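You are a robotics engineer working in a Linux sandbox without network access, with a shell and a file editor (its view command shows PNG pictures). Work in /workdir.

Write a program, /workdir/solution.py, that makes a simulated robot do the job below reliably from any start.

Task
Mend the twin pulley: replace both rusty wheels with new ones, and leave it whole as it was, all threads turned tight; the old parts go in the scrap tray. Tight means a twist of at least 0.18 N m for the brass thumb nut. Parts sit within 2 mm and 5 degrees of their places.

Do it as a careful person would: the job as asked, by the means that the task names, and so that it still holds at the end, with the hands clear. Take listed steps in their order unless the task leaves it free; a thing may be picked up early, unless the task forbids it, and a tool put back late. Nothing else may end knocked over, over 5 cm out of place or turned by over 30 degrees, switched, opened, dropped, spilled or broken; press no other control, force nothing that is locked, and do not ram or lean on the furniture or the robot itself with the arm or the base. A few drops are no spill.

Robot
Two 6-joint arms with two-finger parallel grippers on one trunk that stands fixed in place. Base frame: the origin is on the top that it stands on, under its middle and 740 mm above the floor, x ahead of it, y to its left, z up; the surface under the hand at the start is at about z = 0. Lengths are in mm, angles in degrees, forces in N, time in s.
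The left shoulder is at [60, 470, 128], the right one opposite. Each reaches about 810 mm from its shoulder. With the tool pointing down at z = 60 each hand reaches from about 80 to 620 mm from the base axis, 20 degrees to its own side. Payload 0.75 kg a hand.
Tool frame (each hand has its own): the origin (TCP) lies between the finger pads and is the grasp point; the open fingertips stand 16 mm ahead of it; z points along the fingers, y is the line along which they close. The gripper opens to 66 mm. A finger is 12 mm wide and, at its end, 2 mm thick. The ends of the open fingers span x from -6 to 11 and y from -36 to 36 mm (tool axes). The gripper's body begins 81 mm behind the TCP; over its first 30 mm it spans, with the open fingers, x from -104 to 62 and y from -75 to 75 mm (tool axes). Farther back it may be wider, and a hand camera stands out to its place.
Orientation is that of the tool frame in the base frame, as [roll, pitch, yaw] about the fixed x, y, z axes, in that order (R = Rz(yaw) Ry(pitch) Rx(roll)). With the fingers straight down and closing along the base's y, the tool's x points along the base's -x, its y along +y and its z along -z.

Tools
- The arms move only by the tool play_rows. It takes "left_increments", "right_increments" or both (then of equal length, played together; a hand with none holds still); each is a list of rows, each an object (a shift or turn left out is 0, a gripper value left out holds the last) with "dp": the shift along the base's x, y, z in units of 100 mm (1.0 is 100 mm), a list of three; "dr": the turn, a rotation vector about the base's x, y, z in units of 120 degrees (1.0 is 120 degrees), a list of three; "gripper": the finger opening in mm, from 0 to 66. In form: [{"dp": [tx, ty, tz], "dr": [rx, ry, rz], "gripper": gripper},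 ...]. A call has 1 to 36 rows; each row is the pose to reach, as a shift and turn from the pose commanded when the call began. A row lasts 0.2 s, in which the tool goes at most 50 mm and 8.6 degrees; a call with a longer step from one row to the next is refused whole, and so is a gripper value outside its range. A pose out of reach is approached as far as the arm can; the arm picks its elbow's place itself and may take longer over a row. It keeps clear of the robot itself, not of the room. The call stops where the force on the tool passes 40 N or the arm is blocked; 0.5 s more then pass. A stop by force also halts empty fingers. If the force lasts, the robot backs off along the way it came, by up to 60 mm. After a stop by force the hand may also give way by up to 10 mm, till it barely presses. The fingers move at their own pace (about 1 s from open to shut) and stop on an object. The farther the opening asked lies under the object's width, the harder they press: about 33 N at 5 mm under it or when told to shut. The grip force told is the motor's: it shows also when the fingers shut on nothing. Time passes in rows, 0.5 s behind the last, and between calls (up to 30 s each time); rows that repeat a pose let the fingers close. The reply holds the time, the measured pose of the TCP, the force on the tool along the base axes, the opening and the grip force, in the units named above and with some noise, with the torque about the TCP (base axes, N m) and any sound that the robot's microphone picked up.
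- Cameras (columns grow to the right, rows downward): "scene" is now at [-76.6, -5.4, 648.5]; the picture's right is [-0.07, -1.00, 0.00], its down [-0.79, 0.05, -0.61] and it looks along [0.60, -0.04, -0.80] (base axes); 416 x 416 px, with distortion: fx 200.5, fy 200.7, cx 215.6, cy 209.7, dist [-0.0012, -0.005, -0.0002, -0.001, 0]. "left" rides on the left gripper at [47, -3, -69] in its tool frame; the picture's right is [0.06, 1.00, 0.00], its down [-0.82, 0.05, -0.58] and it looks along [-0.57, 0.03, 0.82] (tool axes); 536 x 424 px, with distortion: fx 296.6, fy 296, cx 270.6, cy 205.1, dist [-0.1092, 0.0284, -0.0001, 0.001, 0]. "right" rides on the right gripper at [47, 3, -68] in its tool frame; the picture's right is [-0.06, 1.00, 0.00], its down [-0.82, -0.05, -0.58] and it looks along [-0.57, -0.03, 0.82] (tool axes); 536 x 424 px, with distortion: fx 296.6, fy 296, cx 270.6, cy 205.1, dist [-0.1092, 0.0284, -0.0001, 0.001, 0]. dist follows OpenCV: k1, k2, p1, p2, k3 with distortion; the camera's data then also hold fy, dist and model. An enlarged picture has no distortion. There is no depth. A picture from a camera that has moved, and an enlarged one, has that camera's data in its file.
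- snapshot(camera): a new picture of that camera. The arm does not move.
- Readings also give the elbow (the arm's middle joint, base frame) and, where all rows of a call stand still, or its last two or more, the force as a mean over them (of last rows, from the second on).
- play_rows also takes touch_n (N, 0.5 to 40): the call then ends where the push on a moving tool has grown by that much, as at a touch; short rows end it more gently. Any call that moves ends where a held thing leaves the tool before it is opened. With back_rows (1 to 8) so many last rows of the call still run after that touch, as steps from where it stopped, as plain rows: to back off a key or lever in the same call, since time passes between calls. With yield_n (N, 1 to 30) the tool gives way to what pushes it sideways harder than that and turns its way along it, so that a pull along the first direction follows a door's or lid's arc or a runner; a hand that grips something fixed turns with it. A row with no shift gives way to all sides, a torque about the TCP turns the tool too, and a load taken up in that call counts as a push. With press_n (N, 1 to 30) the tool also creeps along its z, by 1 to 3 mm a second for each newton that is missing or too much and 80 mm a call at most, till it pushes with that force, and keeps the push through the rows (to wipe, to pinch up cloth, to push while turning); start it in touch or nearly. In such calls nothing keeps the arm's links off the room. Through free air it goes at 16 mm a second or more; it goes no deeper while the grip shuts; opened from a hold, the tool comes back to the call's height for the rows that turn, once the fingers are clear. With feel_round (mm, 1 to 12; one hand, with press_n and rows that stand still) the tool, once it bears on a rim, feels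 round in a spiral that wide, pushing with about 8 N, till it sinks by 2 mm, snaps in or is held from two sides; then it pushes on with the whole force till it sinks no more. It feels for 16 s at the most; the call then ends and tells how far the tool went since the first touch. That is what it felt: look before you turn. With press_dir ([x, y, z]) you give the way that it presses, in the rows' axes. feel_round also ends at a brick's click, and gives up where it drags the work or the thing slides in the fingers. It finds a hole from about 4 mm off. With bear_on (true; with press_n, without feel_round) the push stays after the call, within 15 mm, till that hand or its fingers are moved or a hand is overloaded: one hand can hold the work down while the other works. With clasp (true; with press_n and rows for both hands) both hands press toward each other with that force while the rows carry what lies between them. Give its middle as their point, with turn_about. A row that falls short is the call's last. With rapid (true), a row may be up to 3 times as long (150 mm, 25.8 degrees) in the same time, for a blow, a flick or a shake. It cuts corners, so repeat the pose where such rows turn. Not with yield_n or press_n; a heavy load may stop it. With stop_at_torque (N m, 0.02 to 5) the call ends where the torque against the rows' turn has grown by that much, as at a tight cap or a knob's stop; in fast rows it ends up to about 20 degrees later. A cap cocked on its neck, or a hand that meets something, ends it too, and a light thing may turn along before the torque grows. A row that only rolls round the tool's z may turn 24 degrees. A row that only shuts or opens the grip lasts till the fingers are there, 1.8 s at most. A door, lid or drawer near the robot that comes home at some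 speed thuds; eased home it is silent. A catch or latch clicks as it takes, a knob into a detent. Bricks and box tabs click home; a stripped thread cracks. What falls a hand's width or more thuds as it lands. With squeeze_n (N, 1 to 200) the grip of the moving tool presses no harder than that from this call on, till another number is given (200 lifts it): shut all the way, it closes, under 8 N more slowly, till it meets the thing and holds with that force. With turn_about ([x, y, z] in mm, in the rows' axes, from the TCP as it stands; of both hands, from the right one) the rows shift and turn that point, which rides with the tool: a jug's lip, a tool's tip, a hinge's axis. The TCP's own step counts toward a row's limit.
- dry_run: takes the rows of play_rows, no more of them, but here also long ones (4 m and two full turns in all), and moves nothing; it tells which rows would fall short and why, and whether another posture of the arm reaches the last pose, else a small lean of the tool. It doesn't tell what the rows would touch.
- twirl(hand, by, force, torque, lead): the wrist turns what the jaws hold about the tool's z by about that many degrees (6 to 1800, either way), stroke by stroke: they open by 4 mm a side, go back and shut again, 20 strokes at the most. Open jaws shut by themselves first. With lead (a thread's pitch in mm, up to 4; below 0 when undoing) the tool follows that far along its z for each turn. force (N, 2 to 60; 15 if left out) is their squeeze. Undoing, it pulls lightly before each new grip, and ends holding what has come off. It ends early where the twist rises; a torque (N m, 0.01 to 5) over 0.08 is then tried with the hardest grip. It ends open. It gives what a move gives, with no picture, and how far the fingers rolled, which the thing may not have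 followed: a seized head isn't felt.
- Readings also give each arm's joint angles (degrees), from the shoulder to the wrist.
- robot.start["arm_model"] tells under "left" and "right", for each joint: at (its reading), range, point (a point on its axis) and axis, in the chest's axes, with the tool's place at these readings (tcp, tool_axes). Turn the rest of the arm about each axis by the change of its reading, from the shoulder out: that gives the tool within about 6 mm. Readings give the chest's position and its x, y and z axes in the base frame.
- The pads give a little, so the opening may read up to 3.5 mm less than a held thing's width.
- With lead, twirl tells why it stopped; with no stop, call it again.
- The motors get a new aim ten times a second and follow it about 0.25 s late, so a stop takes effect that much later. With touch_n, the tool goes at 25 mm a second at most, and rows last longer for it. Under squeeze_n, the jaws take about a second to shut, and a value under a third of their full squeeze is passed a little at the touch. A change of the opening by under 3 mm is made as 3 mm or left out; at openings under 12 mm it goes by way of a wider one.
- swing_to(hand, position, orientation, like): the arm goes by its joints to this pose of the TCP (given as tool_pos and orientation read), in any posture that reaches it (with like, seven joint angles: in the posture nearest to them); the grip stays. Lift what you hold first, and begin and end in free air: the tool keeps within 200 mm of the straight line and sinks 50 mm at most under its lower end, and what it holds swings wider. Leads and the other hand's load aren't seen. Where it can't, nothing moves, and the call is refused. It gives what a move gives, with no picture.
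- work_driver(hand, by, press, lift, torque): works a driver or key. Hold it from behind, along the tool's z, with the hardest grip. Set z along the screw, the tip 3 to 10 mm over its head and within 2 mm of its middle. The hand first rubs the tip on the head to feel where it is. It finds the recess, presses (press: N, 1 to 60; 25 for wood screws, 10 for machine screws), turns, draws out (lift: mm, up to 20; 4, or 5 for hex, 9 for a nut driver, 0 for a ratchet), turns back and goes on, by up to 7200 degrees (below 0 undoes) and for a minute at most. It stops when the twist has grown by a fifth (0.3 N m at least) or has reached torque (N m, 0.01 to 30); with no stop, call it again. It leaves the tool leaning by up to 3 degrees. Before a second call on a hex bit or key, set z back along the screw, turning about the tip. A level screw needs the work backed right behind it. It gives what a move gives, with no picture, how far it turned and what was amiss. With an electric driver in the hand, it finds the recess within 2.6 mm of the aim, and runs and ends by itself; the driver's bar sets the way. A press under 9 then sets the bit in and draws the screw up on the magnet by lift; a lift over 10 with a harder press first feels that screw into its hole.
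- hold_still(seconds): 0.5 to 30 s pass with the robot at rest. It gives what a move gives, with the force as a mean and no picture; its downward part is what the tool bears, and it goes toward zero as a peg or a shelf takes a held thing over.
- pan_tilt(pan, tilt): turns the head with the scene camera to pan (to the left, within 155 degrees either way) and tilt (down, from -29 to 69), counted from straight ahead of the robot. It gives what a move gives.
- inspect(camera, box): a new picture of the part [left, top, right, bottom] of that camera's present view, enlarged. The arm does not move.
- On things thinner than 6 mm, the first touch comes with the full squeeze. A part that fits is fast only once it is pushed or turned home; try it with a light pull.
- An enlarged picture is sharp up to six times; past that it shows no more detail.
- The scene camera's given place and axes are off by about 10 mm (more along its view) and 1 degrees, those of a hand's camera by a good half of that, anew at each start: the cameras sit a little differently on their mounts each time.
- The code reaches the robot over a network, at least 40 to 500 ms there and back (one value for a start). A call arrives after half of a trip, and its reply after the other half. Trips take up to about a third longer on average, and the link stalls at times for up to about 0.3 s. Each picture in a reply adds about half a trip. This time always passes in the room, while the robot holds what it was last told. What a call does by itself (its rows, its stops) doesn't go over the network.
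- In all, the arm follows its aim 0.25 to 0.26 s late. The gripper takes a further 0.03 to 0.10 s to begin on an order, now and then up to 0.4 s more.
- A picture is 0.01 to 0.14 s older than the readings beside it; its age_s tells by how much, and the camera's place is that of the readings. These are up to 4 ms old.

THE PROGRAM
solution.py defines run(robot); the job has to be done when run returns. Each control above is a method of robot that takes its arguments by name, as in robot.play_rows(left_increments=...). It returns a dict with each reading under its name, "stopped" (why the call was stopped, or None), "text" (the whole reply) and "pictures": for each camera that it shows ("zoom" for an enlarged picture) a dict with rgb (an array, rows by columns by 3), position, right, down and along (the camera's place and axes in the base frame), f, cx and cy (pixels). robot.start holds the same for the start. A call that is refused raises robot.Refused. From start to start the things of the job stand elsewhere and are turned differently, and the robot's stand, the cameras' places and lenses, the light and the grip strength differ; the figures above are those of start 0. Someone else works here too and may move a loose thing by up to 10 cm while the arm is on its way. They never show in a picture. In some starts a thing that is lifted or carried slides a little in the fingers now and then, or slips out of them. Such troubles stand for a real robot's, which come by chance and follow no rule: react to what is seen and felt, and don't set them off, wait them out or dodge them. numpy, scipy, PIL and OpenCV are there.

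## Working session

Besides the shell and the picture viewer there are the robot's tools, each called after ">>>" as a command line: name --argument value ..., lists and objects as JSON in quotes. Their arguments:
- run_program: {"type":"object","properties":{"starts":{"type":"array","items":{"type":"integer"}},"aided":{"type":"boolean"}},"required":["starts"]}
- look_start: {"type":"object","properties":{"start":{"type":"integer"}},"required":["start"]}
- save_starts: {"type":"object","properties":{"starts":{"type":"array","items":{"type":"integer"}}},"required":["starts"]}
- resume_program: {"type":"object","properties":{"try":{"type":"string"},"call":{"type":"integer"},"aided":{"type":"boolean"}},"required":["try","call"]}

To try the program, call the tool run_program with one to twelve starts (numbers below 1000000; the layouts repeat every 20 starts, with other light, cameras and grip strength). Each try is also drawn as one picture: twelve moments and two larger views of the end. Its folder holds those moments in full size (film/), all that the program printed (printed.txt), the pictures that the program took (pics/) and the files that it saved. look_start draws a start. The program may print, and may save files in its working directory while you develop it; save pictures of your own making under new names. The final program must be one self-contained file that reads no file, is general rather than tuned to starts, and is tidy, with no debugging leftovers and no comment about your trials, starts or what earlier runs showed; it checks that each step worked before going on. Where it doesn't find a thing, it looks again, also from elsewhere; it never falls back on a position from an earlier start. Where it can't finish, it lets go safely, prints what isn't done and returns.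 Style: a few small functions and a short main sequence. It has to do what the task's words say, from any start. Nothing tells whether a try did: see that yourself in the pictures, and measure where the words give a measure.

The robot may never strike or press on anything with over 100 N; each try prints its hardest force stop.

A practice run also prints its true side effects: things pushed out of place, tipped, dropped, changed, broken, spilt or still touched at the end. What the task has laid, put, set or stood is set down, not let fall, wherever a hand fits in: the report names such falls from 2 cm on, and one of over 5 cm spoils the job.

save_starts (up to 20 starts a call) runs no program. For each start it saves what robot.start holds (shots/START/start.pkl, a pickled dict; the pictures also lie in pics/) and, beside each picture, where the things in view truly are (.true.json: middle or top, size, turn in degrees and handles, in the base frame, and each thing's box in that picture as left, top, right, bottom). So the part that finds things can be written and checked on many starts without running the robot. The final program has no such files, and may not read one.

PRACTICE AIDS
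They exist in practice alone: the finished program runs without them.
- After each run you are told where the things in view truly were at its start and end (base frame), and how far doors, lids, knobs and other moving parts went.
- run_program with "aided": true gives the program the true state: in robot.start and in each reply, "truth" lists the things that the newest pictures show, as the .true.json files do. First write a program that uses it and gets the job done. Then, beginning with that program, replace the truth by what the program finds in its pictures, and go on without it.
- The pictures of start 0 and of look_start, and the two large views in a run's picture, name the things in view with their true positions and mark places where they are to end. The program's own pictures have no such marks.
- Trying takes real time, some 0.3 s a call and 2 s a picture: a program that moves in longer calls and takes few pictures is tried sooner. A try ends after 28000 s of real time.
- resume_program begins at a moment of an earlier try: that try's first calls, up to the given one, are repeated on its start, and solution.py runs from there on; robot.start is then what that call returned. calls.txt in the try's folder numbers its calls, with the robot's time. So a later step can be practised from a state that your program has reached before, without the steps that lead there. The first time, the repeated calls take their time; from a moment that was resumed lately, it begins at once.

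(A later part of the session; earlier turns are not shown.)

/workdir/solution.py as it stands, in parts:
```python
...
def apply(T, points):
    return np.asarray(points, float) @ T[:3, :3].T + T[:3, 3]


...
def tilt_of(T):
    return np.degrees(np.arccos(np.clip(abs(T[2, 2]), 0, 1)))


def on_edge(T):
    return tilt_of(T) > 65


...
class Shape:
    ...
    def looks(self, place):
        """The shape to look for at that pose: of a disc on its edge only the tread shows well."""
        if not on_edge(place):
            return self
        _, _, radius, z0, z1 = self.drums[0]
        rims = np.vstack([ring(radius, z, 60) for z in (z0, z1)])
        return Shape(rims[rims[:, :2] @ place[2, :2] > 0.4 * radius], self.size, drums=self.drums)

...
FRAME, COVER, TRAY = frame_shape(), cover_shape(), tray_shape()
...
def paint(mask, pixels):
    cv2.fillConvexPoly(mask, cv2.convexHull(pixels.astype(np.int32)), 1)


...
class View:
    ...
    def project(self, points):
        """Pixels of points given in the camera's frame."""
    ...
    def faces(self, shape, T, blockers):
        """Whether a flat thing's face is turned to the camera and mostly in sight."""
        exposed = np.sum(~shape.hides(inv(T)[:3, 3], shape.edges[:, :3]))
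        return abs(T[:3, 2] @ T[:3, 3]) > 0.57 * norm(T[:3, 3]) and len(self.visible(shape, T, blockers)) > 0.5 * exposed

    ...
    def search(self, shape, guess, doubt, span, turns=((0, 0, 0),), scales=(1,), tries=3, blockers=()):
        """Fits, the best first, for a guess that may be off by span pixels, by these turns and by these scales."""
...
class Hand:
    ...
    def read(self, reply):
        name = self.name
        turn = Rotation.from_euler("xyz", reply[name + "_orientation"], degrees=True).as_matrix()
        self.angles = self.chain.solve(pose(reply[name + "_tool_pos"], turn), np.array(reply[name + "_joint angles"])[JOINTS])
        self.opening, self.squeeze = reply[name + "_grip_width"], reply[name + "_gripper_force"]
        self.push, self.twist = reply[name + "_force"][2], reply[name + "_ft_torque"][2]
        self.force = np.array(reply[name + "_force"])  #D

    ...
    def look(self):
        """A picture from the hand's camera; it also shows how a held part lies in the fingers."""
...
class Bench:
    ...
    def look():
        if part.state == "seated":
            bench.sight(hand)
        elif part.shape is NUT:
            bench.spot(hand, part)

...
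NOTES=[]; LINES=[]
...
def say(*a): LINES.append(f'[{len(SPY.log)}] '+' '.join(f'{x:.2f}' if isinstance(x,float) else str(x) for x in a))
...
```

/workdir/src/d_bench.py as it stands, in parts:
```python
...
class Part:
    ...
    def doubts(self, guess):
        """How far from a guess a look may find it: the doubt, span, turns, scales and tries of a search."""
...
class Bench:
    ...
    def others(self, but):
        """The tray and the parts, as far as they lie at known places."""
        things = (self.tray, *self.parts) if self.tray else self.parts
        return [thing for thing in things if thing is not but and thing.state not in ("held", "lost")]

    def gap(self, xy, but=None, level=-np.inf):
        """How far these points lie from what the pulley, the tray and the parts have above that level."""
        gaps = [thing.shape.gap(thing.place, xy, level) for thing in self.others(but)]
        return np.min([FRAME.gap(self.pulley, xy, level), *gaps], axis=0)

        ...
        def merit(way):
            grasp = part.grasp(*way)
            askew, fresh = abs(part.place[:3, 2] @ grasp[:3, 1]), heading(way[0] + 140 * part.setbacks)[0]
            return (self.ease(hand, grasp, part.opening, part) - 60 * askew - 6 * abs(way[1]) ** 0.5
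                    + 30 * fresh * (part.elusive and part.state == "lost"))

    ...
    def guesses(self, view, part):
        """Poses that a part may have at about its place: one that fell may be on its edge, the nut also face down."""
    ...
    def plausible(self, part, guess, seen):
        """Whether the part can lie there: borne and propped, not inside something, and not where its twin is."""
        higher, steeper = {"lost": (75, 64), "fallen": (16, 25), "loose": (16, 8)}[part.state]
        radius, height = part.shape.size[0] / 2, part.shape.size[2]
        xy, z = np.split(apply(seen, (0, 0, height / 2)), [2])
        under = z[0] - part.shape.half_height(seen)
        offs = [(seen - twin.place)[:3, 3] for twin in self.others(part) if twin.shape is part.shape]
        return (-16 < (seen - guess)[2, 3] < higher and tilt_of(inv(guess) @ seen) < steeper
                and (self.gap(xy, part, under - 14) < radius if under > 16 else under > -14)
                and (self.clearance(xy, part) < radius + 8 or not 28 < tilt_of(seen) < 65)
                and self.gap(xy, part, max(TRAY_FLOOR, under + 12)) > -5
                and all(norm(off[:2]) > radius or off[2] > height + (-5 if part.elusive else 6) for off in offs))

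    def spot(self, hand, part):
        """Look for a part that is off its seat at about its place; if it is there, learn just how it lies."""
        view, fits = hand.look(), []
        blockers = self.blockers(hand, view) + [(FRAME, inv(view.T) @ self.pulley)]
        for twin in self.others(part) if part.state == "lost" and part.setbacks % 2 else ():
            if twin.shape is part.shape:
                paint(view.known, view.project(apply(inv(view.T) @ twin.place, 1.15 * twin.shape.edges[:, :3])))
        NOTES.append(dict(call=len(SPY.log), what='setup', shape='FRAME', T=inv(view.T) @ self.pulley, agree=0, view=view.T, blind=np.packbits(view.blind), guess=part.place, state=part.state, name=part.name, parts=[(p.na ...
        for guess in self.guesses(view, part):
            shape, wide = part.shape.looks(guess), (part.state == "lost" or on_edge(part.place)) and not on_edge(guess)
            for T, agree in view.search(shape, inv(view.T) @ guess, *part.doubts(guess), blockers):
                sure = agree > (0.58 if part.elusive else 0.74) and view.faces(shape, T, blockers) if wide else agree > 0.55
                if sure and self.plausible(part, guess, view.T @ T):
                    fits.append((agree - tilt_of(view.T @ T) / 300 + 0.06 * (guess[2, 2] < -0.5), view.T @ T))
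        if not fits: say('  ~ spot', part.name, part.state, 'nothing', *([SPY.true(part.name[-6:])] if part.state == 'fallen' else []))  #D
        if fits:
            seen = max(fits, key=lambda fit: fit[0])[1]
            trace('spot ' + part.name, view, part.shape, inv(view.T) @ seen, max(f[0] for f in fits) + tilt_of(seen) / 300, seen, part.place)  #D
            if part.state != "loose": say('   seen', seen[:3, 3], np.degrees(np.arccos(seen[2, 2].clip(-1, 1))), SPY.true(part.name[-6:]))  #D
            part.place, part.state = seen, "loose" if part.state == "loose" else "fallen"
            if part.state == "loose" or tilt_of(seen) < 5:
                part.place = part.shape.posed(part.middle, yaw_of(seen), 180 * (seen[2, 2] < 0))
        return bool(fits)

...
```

```bash
cd /workdir && cat src/a_geom.py src/b_view.py
```

```text
"""Mend the twin pulley: take it apart, swap the rusty wheels for new ones and build it up again.

Poses are 4 x 4 matrices in mm and degrees.  The joint readings are only roughly true, so every fine move is
guided by a hand camera: edge models of the fingers, the pulley and the parts are fitted to its pictures.
"""
from contextlib import suppress
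from dataclasses import dataclass
from itertools import product

import cv2
import numpy as np
from numpy.linalg import inv, norm
from scipy.spatial.transform import Rotation


class Trouble(Exception):
    """A step did not work."""


# ---------------------------------------------------------------- poses

def pose(p=(0, 0, 0), turn=np.eye(3)):
    T = np.eye(4)
    T[:3, :3], T[:3, 3] = turn, p
    return T


def spin(vector):
    return Rotation.from_rotvec(vector, degrees=True).as_matrix()


def rotvec(turn):
    return Rotation.from_matrix(turn).as_rotvec(degrees=True)


def heading(yaw):
    return np.array([np.cos(np.radians(yaw)), np.sin(np.radians(yaw))])


def upright(p, yaw=0.0):
    return pose(p, spin([0, 0, yaw]))


def leaning(p, yaw, lean):
    """A pose whose z axis leans the way that yaw points."""
    return upright(p, yaw) @ pose(turn=spin([0, lean, 0]))


def raised(T, dz):
    return pose((0, 0, dz)) @ T


def apply(T, points):
    return np.asarray(points, float) @ T[:3, :3].T + T[:3, 3]


def yaw_of(T):
    return np.degrees(np.arctan2(T[1, 0], T[0, 0]))


def tilt_of(T):
    return np.degrees(np.arccos(np.clip(abs(T[2, 2]), 0, 1)))


def on_edge(T):
    return tilt_of(T) > 65


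def pitch_of(T, facing):
    """How far the z axis leans the way that facing points."""
    ahead, _, up = T[:3, 2] @ spin([0, 0, facing])
    return np.degrees(np.arctan2(ahead, up))


def wrapped(angle, period=360):
    return (angle + period / 2) % period - period / 2


def between(A, B, share):
    turn = rotvec(B[:3, :3] @ A[:3, :3].T)
    return pose(A[:3, 3] + share * (B[:3, 3] - A[:3, 3]), spin(share * turn) @ A[:3, :3])


# ---------------------------------------------------------------- shapes

def line(a, b, count):
    """Samples of a straight edge: rows of point and direction."""
    a, b = np.array(a, float), np.array(b, float)
    share = np.arange(1, count + 1)[:, None] / (count + 1)
    return np.c_[a + share * (b - a), np.tile((b - a) / norm(b - a), (count, 1))]


def ring(radius, z, count, x=0.0, y=0.0):
    angle = (np.arange(count) + 0.5) * 2 * np.pi / count
    c, s = np.cos(angle), np.sin(angle)
    return np.c_[x + radius * c, y + radius * s, z + 0 * c, -s, c, 0 * c]


def outline(box, step, posts=0):
    """The top edges of a box (x0, x1, y0, y1, z0, z1), and its upright edges down to a depth of posts."""
    x0, x1, y0, y1, _, z = box
    corners = np.array([(x0, y0, z), (x1, y0, z), (x1, y1, z), (x0, y1, z)])
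    edges = [line(a, b, int(norm(b - a) / step)) for a, b in zip(corners, np.roll(corners, 1, 0))]
    return np.vstack(edges + [line(a, a - (0, 0, posts), int(posts / step)) for a in corners if posts])


@dataclass(eq=False)
class Shape:
    """Edges to look for, and the boxes and upright drums (x, y, radius, z0, z1) that hide edges."""
    edges: np.ndarray
    size: tuple
    boxes: tuple = ()
    drums: tuple = ()

    @property
    def round(self):
        return self.size[0] == self.size[1]

    def posed(self, middle, yaw, pitch):
        return leaning(middle, yaw, pitch) @ pose((0, 0, -self.size[2] / 2))

    def half_height(self, place):
        return abs(place[2, :3]) @ self.size / 2

    def resting(self, spot, yaw, pitch):
        """Its pose when it touches a level surface with its middle over that spot."""
        place = self.posed(spot, yaw, pitch)
        return raised(place, self.half_height(place))

    def looks(self, place):
        """The shape to look for at that pose: of a disc on its edge only the tread shows well."""
        if not on_edge(place):
            return self
        _, _, radius, z0, z1 = self.drums[0]
        rims = np.vstack([ring(radius, z, 60) for z in (z0, z1)])
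        return Shape(rims[rims[:, :2] @ place[2, :2] > 0.4 * radius], self.size, drums=self.drums)

    def tread(self):
        """What a disc on its edge covers, seen from above."""
        length, width = 0.9 * self.size[0], self.size[2]
        return Shape(None, (length, width, length / 2), ((-length / 2, length / 2, -width / 2, width / 2, 0, 1),))

    def gap(self, place, xy, level=-np.inf):
        """How far these points lie, seen from above, from all of the shape that stands higher than level."""
        local, level = (xy - place[:2, 3]) @ spin([0, 0, yaw_of(place)])[:2, :2], level - place[2, 3]
        outside = [np.maximum(box[0:4:2] - local, local - box[1:4:2]) for box in self.boxes]
        gaps = [norm(way.clip(0), axis=-1) + way.max(-1).clip(None, 0) for way in outside]
        gaps += [norm(local - (x, y), axis=-1) - radius for x, y, radius, _, _ in self.drums]
        tops = [solid[-1] for solid in self.boxes + self.drums]
        return np.min([np.where(top > level, gap, 1000) for top, gap in zip(tops, gaps)], axis=0)

    def hides(self, eye, points, skin=0.4):
        """Which of these points it hides from the eye, all given in its own frame."""
        way = np.where(abs(eye - points) < 1e-9, 1e-9, eye - points)
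        hit = np.zeros(len(points), bool)
        for box in self.boxes:
            t0, t1 = (np.array(box[0::2]) + skin - points) / way, (np.array(box[1::2]) - skin - points) / way
            hit |= np.minimum(t0, t1).max(1).clip(0) < np.maximum(t0, t1).min(1).clip(None, 1)
        for x, y, radius, z0, z1 in self.drums:
            off, run = points[:, :2] - (x, y), (way[:, :2] ** 2).sum(1)
            mid = -(off * way[:, :2]).sum(1) / run
            half = np.sqrt((mid ** 2 - ((off ** 2).sum(1) - (radius - skin) ** 2) / run).clip(0))
            t0, t1 = (z0 + skin - points[:, 2]) / way[:, 2], (z1 - skin - points[:, 2]) / way[:, 2]
            enters, leaves = np.maximum(mid - half, np.minimum(t0, t1)), np.minimum(mid + half, np.maximum(t0, t1))
            hit |= enters.clip(0) < leaves.clip(None, 1)
        return hit


def frame_shape():
    """The pulley's fixed frame: board, base plate, clamps, brass tabs, two pins and the threaded stud."""
    board, base = (-40, 39.7, -114.8, 114.8, 0, 20), (-26, 16.5, -75, 75, 20, 26.2)
    clamps = [(-17.9, -0.2, y, y + 35.7, 26, 29.3) for y in (-104.9, 69.2)]
    tabs = [(18.1, 21.9, y0, y1, 20, 56.6) for y0, y1 in ((-97.9, -65.4), (-13.9, 13.9), (65.4, 97.9))]
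    edges = [outline(board, 4), outline(base, 5)]
    edges += [outline(clamp, 2.5) for clamp in clamps] + [outline(tab, 2.5, 22) for tab in tabs]
    drums = [(0, -PIN_Y, 4, 26, PIN_TOP), (0, PIN_Y, 4, 26, PIN_TOP), (0, 0, 8, 26, 49), (0, 0, 4, 49, STUD_TOP)]
    return Shape(np.vstack(edges), (80, 230, 57), (board, base, *clamps, *tabs), tuple(drums))


def disc_shape(drums, rings):
    """A turned part from its drums (radius, z0, z1), the widest first, and its round edges (radius, z)."""
    radius, _, height = drums[0]
    edges = [ring(r, z, int(12 + 3 * r)) for r, z in rings]
    return Shape(np.vstack(edges), (2 * radius, 2 * radius, height), drums=tuple((0, 0, *drum) for drum in drums))


def cover_shape():
    box = (-62, 62, -16.5, 16.5, 0, 8)
    holes = [ring(4.2, 8, 20, x) for x in (-PIN_Y, 0, PIN_Y)]
    return Shape(np.vstack([outline(box, 2.5), *holes]), (124, 33, 8), (box,))


def covered_frame_shape():
    box = (-16.5, 16.5, -62, 62, 49, 57)
    holes = [ring(4.2, 57, 20, 0, y) for y in (-PIN_Y, PIN_Y)]
    edges = [FRAME.edges, outline(box, 3), outline(box[:5] + (49,), 5), *holes]
    return Shape(np.vstack(edges), FRAME.size, (*FRAME.boxes, box), FRAME.drums)


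def tray_shape():
    rim = [line((-75, y, 28), (75, y, 28), 36) for y in (-60, 60)]
    rim += [line((x, -50, 28), (x, 50, 28), 30) for x in (-85, 85)]
    walls = [(-85, 85, y, y + 5, 0, 28) for y in (-60, 55)] + [(x, x + 5, -60, 60, 0, 28) for x in (-85, 80)]
    return Shape(np.vstack(rim), (170, 120, 28), ((-85, 85, -60, 60, 0, TRAY_FLOOR), *walls))


def finger_corners(opening, side):
    """Outline of one finger as the hand camera sees it, in the tool frame: outer edge, tip, inner edge."""
    corners = np.array([(13.7, 12.6, -9), (8.7, 1.6, 16), (8.7, 0, 16), (-1.1, 0, 15.9), (-17.3, 4.5, -29.1)])
    return (corners + (0, opening / 2 - 0.05, 0)) * (1, side, 1)


def finger_hull(opening):
    """Points round both fingers, from their tips up, in the tool frame."""
    return [(x, side * (opening / 2 + out), TIP - up) for up in (0, 8, 18, 30, 45) for side in (-1, 1)
            for x in (-1.1 - 0.36 * up, 3.8, 8.7 + 0.2 * up) for out in (0, 1.6 + 0.44 * up)]


def finger_shape(opening):
    both = [finger_corners(opening, side) for side in (-1, 1)]
    return Shape(np.vstack([line(c[i], c[i + 1], n) for c in both for i, n in ((0, 16), (2, 10), (3, 20))]), ())


PIN_Y, PIN_TOP, STUD_TOP, TRAY_FLOOR, TIP = 40.0, 57.0, 67.0, 4.0, 16.0
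FRAME, COVER, TRAY = frame_shape(), cover_shape(), tray_shape()
COVERED_FRAME = covered_frame_shape()
WHEEL = disc_shape([(25, 0, 12)], [(25, 12), (25, 0), (19, 12), (4.2, 12)])
COLLAR = disc_shape([(11, 0, 8)], [(11, 8), (4.3, 8)])
NUT = disc_shape([(15, 3, 14), (9, 0, 3)], [(14.15, 14), (4.35, 14), (14.15, 3), (9, 0), (4.35, 0)])

# ---------------------------------------------------------------- pictures

def paint(mask, pixels):
    cv2.fillConvexPoly(mask, cv2.convexHull(pixels.astype(np.int32)), 1)


def sample(image, pixels):
    return cv2.remap(image, pixels.astype(np.float32), None, cv2.INTER_LINEAR, borderMode=cv2.BORDER_REPLICATE)


class View:
    """One picture with its camera.  T is the camera's pose; blind marks the pixels that the fingers cover, and
    known those that a search passes over."""
    PAD = 120

    def __init__(self, picture):
        self.rgb = np.asarray(picture["rgb"], np.float32)
        u, _, v = np.linalg.svd(np.array([picture[k] for k in ("right", "down", "along")], float).T)
        self.T = pose(picture["position"], u @ v)
        self.f = np.array([picture["f"], picture.get("fy", picture["f"])])
        self.c = np.array([picture["cx"], picture["cy"]])
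        self.dist = np.array(picture.get("dist", np.zeros(5)), float)
        self.size = np.array(self.rgb.shape[1::-1])
        self.tone = cv2.GaussianBlur(16 * np.sqrt(self.rgb + 6), (0, 0), 0.8)
        self.blind, self.known = np.zeros((2, *self.rgb.shape[:2]), np.uint8)
        self.edge_maps = None

    def project(self, points):
        """Pixels of points given in the camera's frame."""
        x, y = np.moveaxis(points[..., :2] / points[..., 2:].clip(1), -1, 0)
        k1, k2, p1, p2 = self.dist[:4]
        r = np.minimum(x * x + y * y, 2.0)
        gain = 1 + k1 * r + k2 * r * r
        return self.c + self.f * np.stack([x * gain + 2 * p1 * x * y + p2 * (r + 2 * x * x),
                                           y * gain + 2 * p2 * x * y + p1 * (r + 2 * y * y)], -1)

    def shows(self, pixels):
        index = pixels.clip(0, self.size - 1).astype(int)
        return (pixels > 3).all(-1) & (pixels < self.size - 4).all(-1) & (self.blind[index[..., 1], index[..., 0]] == 0)

    def trace(self, T, edges):
        """Pixels of the edge samples of a thing whose pose in the camera's frame is T, and their normals."""
        pixels = self.project(apply(T, edges[:, :3]))
        way = self.project(apply(T, edges[:, :3] + 0.1 * edges[:, 3:])) - pixels
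        return pixels, way[:, ::-1] * (-1, 1) / (norm(way, axis=1, keepdims=True) + 1e-12)

    def visible(self, shape, T, blockers):
        """The edge samples in sight; blockers are pairs of shape and pose in the camera's frame."""
        points = apply(T, shape.edges[:, :3])
        keep = self.shows(self.project(points))
        for other, place in [(shape, T), *blockers]:
            back = inv(place)
            keep &= ~other.hides(back[:3, 3], apply(back, points), 0.4 if other is shape else -0.7)
        return shape.edges[keep]

    def faces(self, shape, T, blockers):
        """Whether a flat thing's face is turned to the camera and mostly in sight."""
        exposed = np.sum(~shape.hides(inv(T)[:3, 3], shape.edges[:, :3]))
        square_on = abs(T[:3, 2] @ T[:3, 3]) / norm(T[:3, 3])
        return square_on > 0.57 and len(self.visible(shape, T, blockers)) > 0.5 * exposed

    def cross(self, pixels, normals, reach):
        """Distance along each normal to the likeliest edge, and that edge's contrast."""
        steps = np.arange(-reach - 1, reach + 1.01, 0.5)
        profile = 0
        for aside in range(-2, 3):
            at = (pixels + aside * normals[:, ::-1] * (1, -1))[:, None] + steps[:, None] * normals[:, None]
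            profile += sample(self.tone, at) / 5
        slope, steps = norm(profile[:, 2:] - profile[:, :-2], axis=2), steps[2:-2]
        before, mid, after = slope[:, :-2], slope[:, 1:-1], slope[:, 2:]
        score = ((mid > before) & (mid >= after)) * np.sqrt(mid) * np.exp(-0.8 * (steps / reach) ** 2)
        best = np.arange(len(pixels)), score.argmax(1)
        fine = 0.25 * (before - after)[best] / np.minimum((before - 2 * mid + after)[best], -1e-6)
        return steps[best[1]] + fine.clip(-0.5, 0.5), mid[best] * (score[best] > 0)

    def fit(self, shape, guess, doubt, blockers=(), start=None):
        """Pose in the camera's frame that lays the shape's edges on the picture's, and the share that then agree.
        doubt tells how far off the guess may be: mm and degrees along and about the shape's own axes."""
        T, prior = guess if start is None else start, np.diag(1 / np.array(doubt, float) ** 2)
        for reach in (10, 6, 4, 3, 2):
            edges = self.visible(shape, T, blockers)
            if len(edges) < 12:
                return guess, 0.0
            pixels, normals = self.trace(T, edges)
            gap, contrast = self.cross(pixels, normals, reach)
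            nudged = [self.project(apply(T @ pose(d[:3], spin(d[3:])), edges[:, :3])) for d in 0.01 * np.eye(6)]
            slope = np.stack([((p - pixels) * normals).sum(1) / 0.01 for p in nudged], 1)
            gone = inv(guess) @ T
            gone, step = np.r_[gone[:3, 3], rotvec(gone[:3, :3])], np.zeros(6)
            for width in (reach / 2, reach / 3, *[reach / 5] * 4):
                weight = (contrast / 10).clip(0, 1) / (1 + ((gap - slope @ step) / width) ** 2) / (reach / 2) ** 2
                step = np.linalg.solve(slope.T * weight @ slope + prior, slope.T * weight @ gap - prior @ gone)
            T = T @ pose(step[:3], spin(step[3:]))
        return T, float(np.mean((abs(gap - slope @ step) < 1) & (contrast > 3)))

    def seek(self, shape, T, span, blockers=()):
        """The shift of up to span pixels at which the shape's edges meet the most contrast, with its score."""
        if self.edge_maps is None:
            gx, gy = cv2.Sobel(self.tone, -1, 1, 0) / 4, cv2.Sobel(self.tone, -1, 0, 1) / 4
            across = np.float32([norm(gx * np.cos(a) + gy * np.sin(a), axis=2) for a in np.arange(12) * np.pi / 12])
            maps = np.sqrt((across - np.roll(across, 6, axis=0) - 1).clip(0, 25)) * (self.blind + self.known == 0)
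            self.edge_maps = [np.pad(cv2.GaussianBlur(m, (0, 0), 1.5), self.PAD) for m in maps]
        pixels, normals = self.trace(T, self.visible(shape, T, blockers))
        bins = np.round(np.arctan2(normals[:, 1], normals[:, 0]) * 12 / np.pi).astype(int) % 12
        score = np.zeros((2 * span + 1,) * 2, np.float32)
        for (u, v), k in zip(np.round(pixels).astype(int) + self.PAD, bins):
            score += self.edge_maps[k][v - span:v + span + 1, u - span:u + span + 1]
        return np.array(np.unravel_index(score.argmax(), score.shape)[::-1]) - span, score.max() / max(len(pixels), 12)

    def search(self, shape, guess, doubt, span, turns=((0, 0, 0),), scales=(1,), tries=3, blockers=()):
        """Fits, the best first, for a guess that may be off by span pixels, by these turns and by these scales."""
        fits, starts = [self.fit(shape, guess, doubt, blockers)], []
        for turn in turns if fits[0][1] < 0.85 else ():
            for scale in scales:
                T = pose((scale - 1) * guess[:3, 3]) @ guess @ pose(turn=spin(turn))
                shift, score = self.seek(shape, T, span, blockers)
                depth = np.median(apply(T, shape.edges[:, :3])[:, 2])
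                starts.append((score, pose((*(shift * depth / self.f), 0)) @ T))
        fits += [self.fit(shape, guess, doubt, blockers, T) for _, T in sorted(starts, key=lambda s: -s[0])[:tries]]
        return sorted(fits, key=lambda fit: -fit[1])


class Plan:
    """Pictures redrawn as a map of the table: rows run along x, columns along y.  The mat is blue-green, so
    all that is warmer in colour stands on it.  The robot's own mast is left out."""
    CELL = 3.0
    GRID = np.stack(np.meshgrid(np.arange(-150, 680, CELL), np.arange(-720, 640, CELL), indexing="ij"), -1)

    def __init__(self, views, level=8.0):
        self.seen, self.colour = np.zeros(self.GRID.shape[:2], bool), np.zeros((*self.GRID.shape[:2], 3), np.float32)
        for view in views:
            points = apply(inv(view.T), np.insert(self.GRID, 2, level, axis=-1))
            pixels = view.project(points)
            seen = view.shows(pixels) & (points[..., 2] > 10)
            self.colour[seen] = np.log(sample(cv2.GaussianBlur(view.rgb, (0, 0), 1.0) + 6, pixels)[seen])
            self.seen |= seen
        self.seen &= (self.GRID[..., 0] > 55) | (abs(self.GRID[..., 1]) > 65)
        warmth = self.colour[..., 0] - self.colour[..., 1]
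        warmth -= np.percentile(warmth[self.seen], 25)
        self.filled = ((warmth - 0.09) / 0.12).clip(0, 1) * self.seen
        self.red = ((warmth - 0.7) / 0.2).clip(0, 1) * self.seen

    def novelty(self, earlier):
        """For each cell, how much a small patch round it differs from an earlier map by the same camera."""
        near = np.ones((3, 3), np.uint8)
        colour = self.colour - np.median((self.colour - earlier.colour)[self.seen], axis=0)
        change = np.maximum(colour - cv2.dilate(earlier.colour, near), cv2.erode(earlier.colour, near) - colour).max(-1)
        new = ((change - 0.06) / 0.1).clip(0, 1) * self.seen * earlier.seen
        return cv2.GaussianBlur(new, (0, 0), 2.5) - cv2.GaussianBlur(new, (0, 0), 10)

    @classmethod
    def cells(cls, xy):
        index = np.clip((xy - cls.GRID[0, 0]) / cls.CELL, 0, np.array(cls.GRID.shape[:2]) - 1).astype(int)
        return index[..., 0], index[..., 1]

    def match(self, layer, shape, yaw):
        """For each cell, how well the shape's footprint stands out there in the layer: 1 is perfect."""
        rim, skip = 5 + 0.1 * shape.size[1], 0.3 * shape.size[2]
        steps = np.arange(-int(max(shape.size) / 3.5 + 3), int(max(shape.size) / 3.5 + 3) + 1) * self.CELL
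        gap = shape.gap(upright((0, 0, 0), yaw), np.stack(np.meshgrid(steps, steps, indexing="ij"), -1))
        means = []
        for kernel, layer in ((gap < -1, layer), ((gap > skip) & (gap < skip + rim), self.filled)):
            kernel = (kernel / kernel.sum()).astype(np.float32)
            total, seen = (cv2.filter2D(np.float32(image), -1, kernel, borderType=cv2.BORDER_CONSTANT)
                           for image in (layer, self.seen))
            means.append(np.where(seen > 0.5, total / seen.clip(0.1), np.nan))
        return np.nan_to_num(means[0] - means[1], nan=-1.0)

    def find(self, shape, red=False, yaw=0.0, bonus=0.0):
        """Likely places of a thing, the best first; yaw tells its two ends apart."""
        layer = self.red if red else self.filled * (1 - 0.7 * self.red)
        yaws = [yaw] if shape.round else yaw + np.arange(-90, 90, 3.0)
        scores = np.array([self.match(layer, shape, a) for a in yaws])
        best, places = scores.max(0) + bonus, []
        while best.max() > 0.45 and len(places) < 4:
            cell = np.unravel_index(best.argmax(), best.shape)
            places.append(upright((*self.GRID[cell], 0), yaws[scores[:, cell[0], cell[1]].argmax()]))
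            best[shape.gap(places[-1], self.GRID) < shape.size[1] / 2 - 6] = 0
        return places
```

```bash
cd /workdir && cat src/c_hand.py; cat dev/harness.py
```

```text
# ---------------------------------------------------------------- the arms

JOINTS = [0, 1, 3, 4, 5, 6]
DEAD_BAND, DEAD_BAND_PER_MM = np.array([0.24, 0.17, 0.3, 0.11, 0.13, 0.3]), np.array([0, 12, 6, 0, 0, 0]) / 1e4
HOVER, WIDE_OPEN, REACH, ELBOW_ROOM = 112.0, 66.0, 565.0, 135.0
LEANING_GAIN, WRIST = 100.0, (0, 0, -200)


def pointing_down(p, yaw=0.0):
    """A tool pose with the fingers down; yaw is the way that the hand camera faces."""
    return pose(p, spin([0, 0, yaw]) @ np.diag([-1.0, 1.0, -1.0]))


class Chain:
    """Kinematics of one arm."""

    def __init__(self, start, name):
        model, chest = start["arm_model"][name], np.array(start["chest position"])
        self.at, self.range = np.array(model["at"])[JOINTS], np.array(model["range"], float)[JOINTS]
        self.range[5] = -np.inf, np.inf
        self.points = np.array(model["point"])[JOINTS] + chest
        self.axes = np.array([a / norm(a) for a in np.array(model["axis"])[JOINTS]])
        u, _, v = np.linalg.svd(np.array(model["tool_axes"]).T)
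        self.tool = pose(np.array(model["tcp"]) + chest, u @ v)

    def forward(self, angles):
        """The tool's pose, and how it shifts and turns per degree of each joint."""
        T, axes, points = np.eye(4), [], []
        for axis, point, turn in zip(self.axes, self.points, spin(self.axes * (angles - self.at)[:, None])):
            axes.append(T[:3, :3] @ axis)
            points.append(apply(T, point))
            T = T @ pose(point - turn @ point, turn)
        T = T @ self.tool
        return T, np.c_[np.radians(np.cross(axes, T[:3, 3] - points)), axes].T

    def solve(self, T, angles):
        """Joint angles near the given ones for a tool pose, or as close to it as the arm gets."""
        for _ in range(40):
            now, jacobian = self.forward(angles)
            miss = np.r_[T[:3, 3] - now[:3, 3], rotvec(T[:3, :3] @ now[:3, :3].T)]
            if abs(miss).max() < 0.003:
                break
            step = np.linalg.solve(jacobian.T @ jacobian + 0.003 * np.eye(6), jacobian.T @ miss)
            angles = np.clip(angles + step * min(1, 15 / abs(step).max()), *self.range.T)
        return angles


class Hand:
    """One arm with its gripper and camera.  Poses given and returned are true ones, as far as they are known:
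    shift and bend correct the readings, lead is how far each joint's command is ahead of the joint, and room is
    a map of the distance to tall things."""

    def __init__(self, robot, name, room):
        self.robot, self.name, self.side, self.room = robot, name, 1 if name == "left" else -1, room
        self.chain = Chain(robot.start, name)
        self.shoulder = self.chain.points[1, :2]
        self.stated_mount = self.mount = inv(self.chain.tool) @ View(robot.start["pictures"][name]).T
        self.shift, self.bend, self.lead = np.zeros(3), np.zeros(6), np.zeros(6)
        self.part, self.held, self.width = None, np.eye(4), 0.0
        self.read(robot.start)
        self.command = self.chain.solve(pointing_down(self.tool[:3, 3]), self.angles)

    def read(self, reply):
        name = self.name
        turn = Rotation.from_euler("xyz", reply[name + "_orientation"], degrees=True).as_matrix()
        angles = np.array(reply[name + "_joint angles"])[JOINTS]
        self.angles = self.chain.solve(pose(reply[name + "_tool_pos"], turn), angles)
        self.opening, self.squeeze = reply[name + "_grip_width"], reply[name + "_gripper_force"]
        self.push, self.twist = reply[name + "_force"][2], reply[name + "_ft_torque"][2]
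        self.force = np.array(reply[name + "_force"])  #D

    @property
    def tool(self):
        return pose(self.shift) @ self.chain.forward(self.angles + self.bend)[0]

    @property
    def load(self):
        """The pose of the held part, or of the tool if it is empty."""
        return self.tool @ self.held

    @property
    def pitch(self):
        """How far the held part is from lying face up while the fingers point down."""
        return pitch_of(pointing_down((0, 0, 0)) @ self.held, 0)

    @property
    def grips(self):
        """Whether the fingers still press on what they took."""
        return self.opening > self.width - 4 and self.squeeze > 3

    def angles_for(self, T, near):
        return self.chain.solve(pose(-self.shift) @ T, near + self.bend) - self.bend

    def distance(self, xy):
        return norm(xy - self.shift[:2] - self.shoulder, axis=-1)

    def reaches(self, xy, stretch=0.0):
        """Whether the fingers get to these points of the table without meeting the mast or the shoulder."""
        past_mast = (xy[..., 0] > 115) | (self.side * xy[..., 1] > -20) & (norm(xy, axis=-1) > 75)
        return past_mast & (self.distance(xy) > 125) & (self.distance(xy) < REACH + stretch)

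    def bearing(self, xy):
        way = xy - self.shift[:2] - self.shoulder
        return np.degrees(np.arctan2(way[1], way[0]))

    def rates(self):
        """How the load shifts per degree of each joint."""
        T, jacobian = self.chain.forward(self.angles + self.bend)
        return jacobian[:3] + np.radians(np.cross(jacobian[3:].T, T[:3, :3] @ self.held[:3, 3])).T

    def above(self, T, height):
        """The pose from which a dip by this height ends at T."""
        pivot = pose(self.chain.points[1] + self.shift)
        x, y = (T - pivot)[:2, 3]
        return pivot @ pose(turn=spin(np.degrees(height / (x * x + y * y)) * np.array([y, -x, 0]))) @ inv(pivot) @ T

    def correct(self, camera):
        """Take this as the camera's true pose at the present readings."""
        tool = camera @ inv(self.mount)
        for _ in range(3):
            T, jacobian = self.chain.forward(self.angles + self.bend)
            self.bend[3:] += np.linalg.solve(jacobian[3:, 3:], rotvec(tool[:3, :3] @ T[:3, :3].T))
        self.shift = tool[:3, 3] - self.chain.forward(self.angles + self.bend)[0][:3, 3]

    def look(self):
        """A picture from the hand's camera; it also shows how a held part lies in the fingers."""
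        view = View(self.robot.snapshot(camera=self.name)["pictures"][self.name])
        angles = self.chain.solve(view.T @ inv(self.stated_mount), self.angles)
        self.angles, self.lead = angles, self.lead + self.angles - angles
        view.T = self.tool @ self.mount
        for side in (-1, 1):
            pixels = view.project(apply(inv(self.mount), finger_corners(self.opening, side)))
            pixels[[0, 4]] += 4 * (pixels[[0, 4]] - pixels[[1, 3]])
            paint(view.blind, pixels)
        view.blind = cv2.dilate(view.blind, np.ones((9, 9), np.uint8))
        if self.part:
            shape = self.part.shape.looks(self.part.place)
            T, agree = view.search(shape, inv(self.mount) @ self.held, (3, 1, 2, 1, 2.5, 1), 35)[0]
            trace('held', view, self.part.shape, T, agree, self.mount @ T, self.held)  #D
            if agree > 0.45:
                self.held = self.mount @ T
        return view

    def calibrate(self):
        """Find how the camera sits on the hand from where it sees the fingers."""
        view = View(self.robot.snapshot(camera=self.name)["pictures"][self.name])
        T, agree = view.search(finger_shape(self.opening), inv(self.stated_mount), (10, 10, 10, 0.5, 0.5, 0.5), 90,
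                               scales=np.arange(0.7, 1.5, 0.03), tries=6)[0]
        say('mount', self.name, round(agree, 2), inv(T)[:3, 3])  #D
        if agree > 0.88:
            self.mount = inv(T)
        return agree > 0.88

    def play(self, steps, opening=None, **options):
        """Play rows that change the joints' commands by these steps, each counted from the present command."""
        commands = self.command + np.array(steps)
        for first in range(0, len(steps), 36):
            start, came_from = self.chain.forward(self.command)[0], self.load
            slack = self.command - self.angles - self.lead
            poses = [self.chain.forward(command)[0] for command in commands[first:first + 36]]
            rows = [{"dp": list((T - start)[:3, 3] / 100), "dr": list(rotvec(T[:3, :3] @ start[:3, :3].T) / 120)}
                    for T in poses]
            if opening is not None:
                rows[0]["gripper"] = float(opening)
            reply = self.robot.play_rows(**{self.name + "_increments": rows}, **options)
            self.read(reply)
            self.command = commands[first + len(rows) - 1]
            self.lead = self.command - self.angles - slack
            if reply["stopped"] or "out of reach" in reply["text"]:
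                say('stopped', reply["stopped"], [v for k, v in reply.items() if 'reach' in k])  #D
                self.command, self.lead = self.angles, np.zeros(6)
            if self.part and self.part.state != "seated" and not self.grips:
                self.lose(came_from)
            if reply["stopped"] or norm((self.chain.forward(self.angles)[0] - poses[-1])[:3, 3]) > 40:
                raise Trouble(f"the {self.name} arm was {reply['stopped'] or 'unable to get there'}")

    def lose(self, came_from):
        """Deal with a part that has turned in the fingers or left them, a little way back from where they stopped."""
        part, self.part = self.part, None
        with suppress(Trouble):
            self.play([np.zeros(6)] * 5)
        way = (came_from - self.load)[:2, 3]
        xy = self.load[:2, 3] + way * 40 / max(40, norm(way))
        part.state, part.place = "lost", upright((*xy, 0), yaw_of(self.load))
        self.width = max(8, self.opening)
        self.part, self.held = (part, self.held) if self.grips else (None, np.eye(4))
        raise Trouble(f"the {part.name} slipped in the {self.name} hand")

    def drive(self, path, pressing=False, **options):
        """Take the joints through these angles.  Each command leads its joint by the dead band of its friction;
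        a greater lead, which presses on something, is kept only if asked for."""
        steps, lead, angles, easing = [], self.lead, self.angles, 0 if pressing else 1
        band = DEAD_BAND + DEAD_BAND_PER_MM * norm(self.chain.forward(path[-1])[0][:2, 3] - self.shoulder)
        for target in path:
            least, most = np.minimum(-band, lead + easing), np.maximum(band, lead - easing)
            lead = np.clip(lead + 4 * (target - angles), least, most)
            steps.append(target - self.angles + lead - self.lead)
            angles = target
        self.play(steps, **options)
        if not pressing:
            self.lead = (self.lead.clip(-band, band) + lead) / 2

    def detour(self, start, goal, shares):
        """Sideways shifts from the straight line between two points that keep the gripper away from tall things."""
        run = goal - start
        sizes = np.array(list(product(np.linspace(-0.5, 0.5, 41), np.linspace(-0.15, 0.15, 7)))) * (norm(run) > 50)
        shifts = (sizes @ np.sin(np.pi * np.outer((1, 2), shares)))[..., None] * (-run[1], run[0])
        xy = start + shares[:, None] * run + shifts
        wanting = (ELBOW_ROOM - self.room[Plan.cells(xy)]).clip(0) + (self.distance(xy) - REACH).clip(0)
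        return shifts[(wanting ** 3 / 50 + 0.1 * norm(shifts, axis=-1) ** 2).sum(1).argmin()]

    def move(self, goal, pace=None, **options):
        """Take the tool to the goal at up to pace mm a row; the wrist rolls the way that it can."""
        start, way, shares = self.tool, [self.angles], np.linspace(0, 1, 17)
        shifts = self.detour(start[:2, 3], goal[:2, 3], shares)
        poses = np.array([pose((*shift, 0)) @ between(start, goal, share) for shift, share in zip(shifts, shares)])
        for T in poses[1:]:
            way.append(self.angles_for(T, way[-1]))
        way, length = np.array(way), norm(np.diff(poses[:, :3, 3], axis=0), axis=1).sum()
        way[:, 5] = np.linspace(way[0, 5], wrapped(way[-1, 5]), len(way))
        turn = abs(way[-1] - way[0])[[0, 5]].sum() + tilt_of(inv(start) @ goal)
        count = int(1.5 * max(length / (pace or (24 if self.part else 45)), turn / 20)) + 2
        time = np.arange(1, count + 1) / count
        path = np.array([np.interp(time * time * (3 - 2 * time), shares, joint) for joint in way.T]).T
        self.drive(path, rapid=True, **options)

    def carry(self, goal, pace=None):
        self.move(goal @ inv(self.held), pace)

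    def nudge(self, aside=(0, 0), down=0.0, pressing=True):
        """Shift the load a little, sideways by the wrist and down by the shoulder: a joint on its own goes
        exactly where several would stick and slip."""
        rates, step = self.rates(), np.zeros(6)
        step[3:5], step[1] = np.linalg.solve(rates[:2, 3:5], aside), -down / rates[2, 1]
        self.drive([self.angles + step / 2, self.angles + step], pressing)

    def feel(self, depth, force=6.0):
        """Dip by depth in small steps, or rise if it is negative; tells whether something resisted on the way."""
        way, goal, free = np.sign(depth), self.load[2, 3] - depth, np.clip(self.push, -3, 3)
        step = self.distance(self.load[:2, 3]) / 110
        for _ in range(int(abs(depth) / step) + 4):
            left = way * (self.load[2, 3] - goal)
            if left < 0.7:
                return False
            self.nudge(down=way * min(left, step))
            if way * (self.push - free) > force:
                break
        say('felt', self.load[2, 3] - goal, self.force)  #D
        self.nudge(pressing=False)
        return True

    def line_up(self, aim, look, gap, tolerance):
        """Hold the load about gap over the pose that aim gives; nudge it till a look shows that a dip ends there."""
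        self.carry(self.above(aim(), gap + 2), pace=12)
        for _ in range(8):
            look()
            height = (self.load - aim())[2, 3]
            goal = self.above(aim(), height)
            miss, askew = (goal - self.load)[:2, 3], norm(rotvec((inv(goal) @ self.load)[:3, :3]))
            say('line', miss, height, askew)  #D
            if self.push > 22:
                raise Trouble(f"something is in the way of the {self.name} hand")
            if not gap - 2.5 < height < gap + 9 or askew > 2 or norm(miss) > 6:
                self.carry(self.above(aim(), gap + 2))
            elif norm(miss) > tolerance:
                self.nudge(miss, max(0, height - gap - 1), pressing=False)
            else:
                break

    def roll(self, by, pace=22.0):
        """Turn the load about its own axis, counter-clockwise from above, by the wrist alone; a push or pull stays."""
        count, sense = int(abs(by) / pace) + 1, np.sign(self.chain.forward(self.angles)[1][5, 5])
        steps = np.outer(np.arange(1, count + 1) / count, np.eye(6)[5]) * by * sense
        for step in steps:
            drift = pose(self.shift) @ self.chain.forward(self.angles + self.bend + step)[0] @ self.held - self.load
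            step[3:5] = np.linalg.solve(self.rates()[:2, 3:5], -drift[:2, 3])
        self.play(steps, rapid=pace > 8)

    def rise(self, pace=None):
        """Go straight up to the height at which the hand travels."""
        if self.tool[2, 3] < HOVER - 8:
            self.move(raised(self.tool, HOVER - self.tool[2, 3]), pace)

    def take(self, part, facing):
        """Shut the fingers on a part that lies between them; a fallen wheel must come without the tray's wall."""
        self.play([np.zeros(6)], opening=0)
        excess = 0.1 if part.state == "fallen" and part.shape is WHEEL else 2.5
        say('take', part.name, self.opening, (inv(self.tool) @ part.place)[:3, 3], self.force)  #D
        if not -5 < self.opening - part.shape.size[1] < excess:
            self.play([np.zeros(6)], opening=part.opening)
            part.state = "seated" if part.state == "seated" else "lost"
            raise Trouble(f"the {self.name} hand missed the {part.name}")
        self.part, self.width, self.held = part, self.opening, inv(self.tool) @ part.squared(facing)
        self.held[1, 3] = 0

    def release(self):
        part, self.part, self.held = self.part, None, np.eye(4)
        self.play([np.zeros(6)], opening=part.opening)


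# ======== development harness
import pickle as _pk, time as _time
np.set_printoptions(precision=1,suppress=True,linewidth=200)
class Spy:
    def __init__(s,robot):
        s._r=robot; s.start=robot.start; s.Refused=robot.Refused; s.log=[]; s.truth=robot.start.get('truth'); s.last=robot.start
    def __getattr__(s,name):
        def call(**k):
            r=getattr(s._r,name)(**k)
            e=dict(r); e['pictures']={c:{a:b for a,b in p.items() if a!='rgb'} for c,p in r.get('pictures',{}).items()}
            s.log.append((name,k,e)); s.truth=r.get('truth',s.truth)
            if 't' in r: s.last=r
            for l in r['text'].split('\n'):
                if 'sound' in l or 'heard' in l: say('SOUND',l)
            return r
        return call
    def true(s,name): return [(t['centre'],t['tilt']) for t in s.truth or [] if name in t['name'] and 'centre' in t]
NOTES=[]; LINES=[]
_run=run
def run(robot):
    global SPY
    SPY=Spy(robot)
    try: _run(SPY)
    except Exception as e:
        import traceback; _print('CRASH',repr(e),[(f.name,f.lineno) for f in traceback.extract_tb(e.__traceback__)][2:])
    finally:
        _pk.dump(dict(start={k:v for k,v in robot.start.items() if k!='pictures'},log=SPY.log,notes=NOTES),open('log.pkl','wb'))
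        open('say.txt','w').write('\n'.join(LINES)+'\n')
def say(*a): LINES.append(f'[{len(SPY.log)}] '+' '.join(f'{x:.2f}' if isinstance(x,float) else str(x) for x in a))
_print=print
def print(*a): say('PRINT',*a); _print(f'[{len(SPY.log)}]',*a)
def trace(what,view,shape,T,agree,new,old):
    d=inv(old)@new; name=[k for k,v in globals().items() if v is shape][0]
    NOTES.append(dict(call=len(SPY.log),what=what,shape=name,T=T,agree=agree,new=new,old=old))
    say('  ~',what,round(agree,2),d[:3,3],rotvec(d[:3,:3]))
```

```bash
cd /workdir && cp -r src dev/src_027b && python3 - <<'EOF'
p='src/d_bench.py'
s=open(p).read()
old=s[s.index('    def spot(self, hand, part):'):s.index("        NOTES.append(dict(call=len(SPY.log), what='setup'")]
new='''    def matches(self, view, part, guess, blockers):
        """The poses near a guess at which a picture shows the part, each with its merit.  A wide search for its
        face has to meet a higher bar, since much else looks like a ring from a slant."""
        shape, wide = part.shape.looks(guess), (part.state == "lost" or on_edge(part.place)) and not on_edge(guess)
        bar = (0.58 if part.elusive else 0.74) if wide else 0.55
        for T, agree in view.search(shape, inv(view.T) @ guess, *part.doubts(guess), blockers):
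            seen = view.T @ T
            if agree > bar and (not wide or view.faces(shape, T, blockers)) and self.plausible(part, guess, seen):
                yield agree - tilt_of(seen) / 300 + 0.06 * (guess[2, 2] < -0.5), seen

    def spot(self, hand, part):
        """Look for a part that is off its seat at about its place; if it is there, learn just how it lies."""
        view = hand.look()
        blockers = self.blockers(hand, view) + [(FRAME, inv(view.T) @ self.pulley)]
        for twin in self.twins(part) if part.state == "lost" and part.setbacks % 2 else ():
            paint(view.known, view.project(apply(inv(view.T) @ twin.place, 1.15 * twin.shape.edges[:, :3])))
'''
s=s.replace(old,new)
old=s[s.index('        for guess in self.guesses(view, part):\n            shape, wide'):s.index("        if not fits: say('  ~ spot'")]
new='''        fits = [fit for guess in self.guesses(view, part) for fit in self.matches(view, part, guess, blockers)]
'''
s=s.replace(old,new)
old='''    def gap(self, xy, but=None, level=-np.inf):
        """How far these points lie from what'''
new='''    def twins(self, part):
        return [thing for thing in self.others(part) if thing.shape is part.shape]

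    def gap(self, xy, but=None, level=-np.inf):
        """How far these points lie from what'''
assert old in s
s=s.replace(old,new)
old="for twin in self.others(part) if twin.shape is part.shape]\n        return (-16"
assert old in s
s=s.replace(old,"for twin in self.twins(part)]\n        return (-16")
open(p,'w').write(s)
EOF
sed -n '/def matches/,/def whereabouts/p' src/d_bench.py; for f in src/*.py; do grep -v '#D$' $f | awk 'length>120'; done; ./build.sh; python3 -m pyflakes solution.py 2>/dev/null | head
```

```text
    def matches(self, view, part, guess, blockers):
        """The poses near a guess at which a picture shows the part, each with its merit.  A wide search for its
        face has to meet a higher bar, since much else looks like a ring from a slant."""
        shape, wide = part.shape.looks(guess), (part.state == "lost" or on_edge(part.place)) and not on_edge(guess)
        bar = (0.58 if part.elusive else 0.74) if wide else 0.55
        for T, agree in view.search(shape, inv(view.T) @ guess, *part.doubts(guess), blockers):
            seen = view.T @ T
            if agree > bar and (not wide or view.faces(shape, T, blockers)) and self.plausible(part, guess, seen):
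                yield agree - tilt_of(seen) / 300 + 0.06 * (guess[2, 2] < -0.5), seen

    def spot(self, hand, part):
        """Look for a part that is off its seat at about its place; if it is there, learn just how it lies."""
        view = hand.look()
        blockers = self.blockers(hand, view) + [(FRAME, inv(view.T) @ self.pulley)]
        for twin in self.twins(part) if part.state == "lost" and part.setbacks % 2 else ():
            paint(view.known, view.project(apply(inv(view.T) @ twin.place, 1.15 * twin.shape.edges[:, :3])))
        NOTES.append(dict(call=len(SPY.log), what='setup', shape='FRAME', T=inv(view.T) @ self.pulley, agree=0, view=view.T, blind=np.packbits(view.blind), guess=part.place, state=part.state, name=part.name, parts=[(p.name, p.state, p.place) for p in self.parts]))  #D
        fits = [fit for guess in self.guesses(view, part) for fit in self.matches(view, part, guess, blockers)]
        if not fits: say('  ~ spot', part.name, part.state, 'nothing', *([SPY.true(part.name[-6:])] if part.state == 'fallen' else []))  #D
        if fits:
            seen = max(fits, key=lambda fit: fit[0])[1]
            trace('spot ' + part.name, view, part.shape, inv(view.T) @ seen, max(f[0] for f in fits) + tilt_of(seen) / 300, seen, part.place)  #D
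            if part.state != "loose": say('   seen', seen[:3, 3], np.degrees(np.arccos(seen[2, 2].clip(-1, 1))), SPY.true(part.name[-6:]))  #D
            part.place, part.state = seen, "loose" if part.state == "loose" else "fallen"
            if part.state == "loose" or tilt_of(seen) < 5:
                part.place = part.shape.posed(part.middle, yaw_of(seen), 180 * (seen[2, 2] < 0))
        return bool(fits)

    def whereabouts(self, part, hand):
1518 solution.py
```

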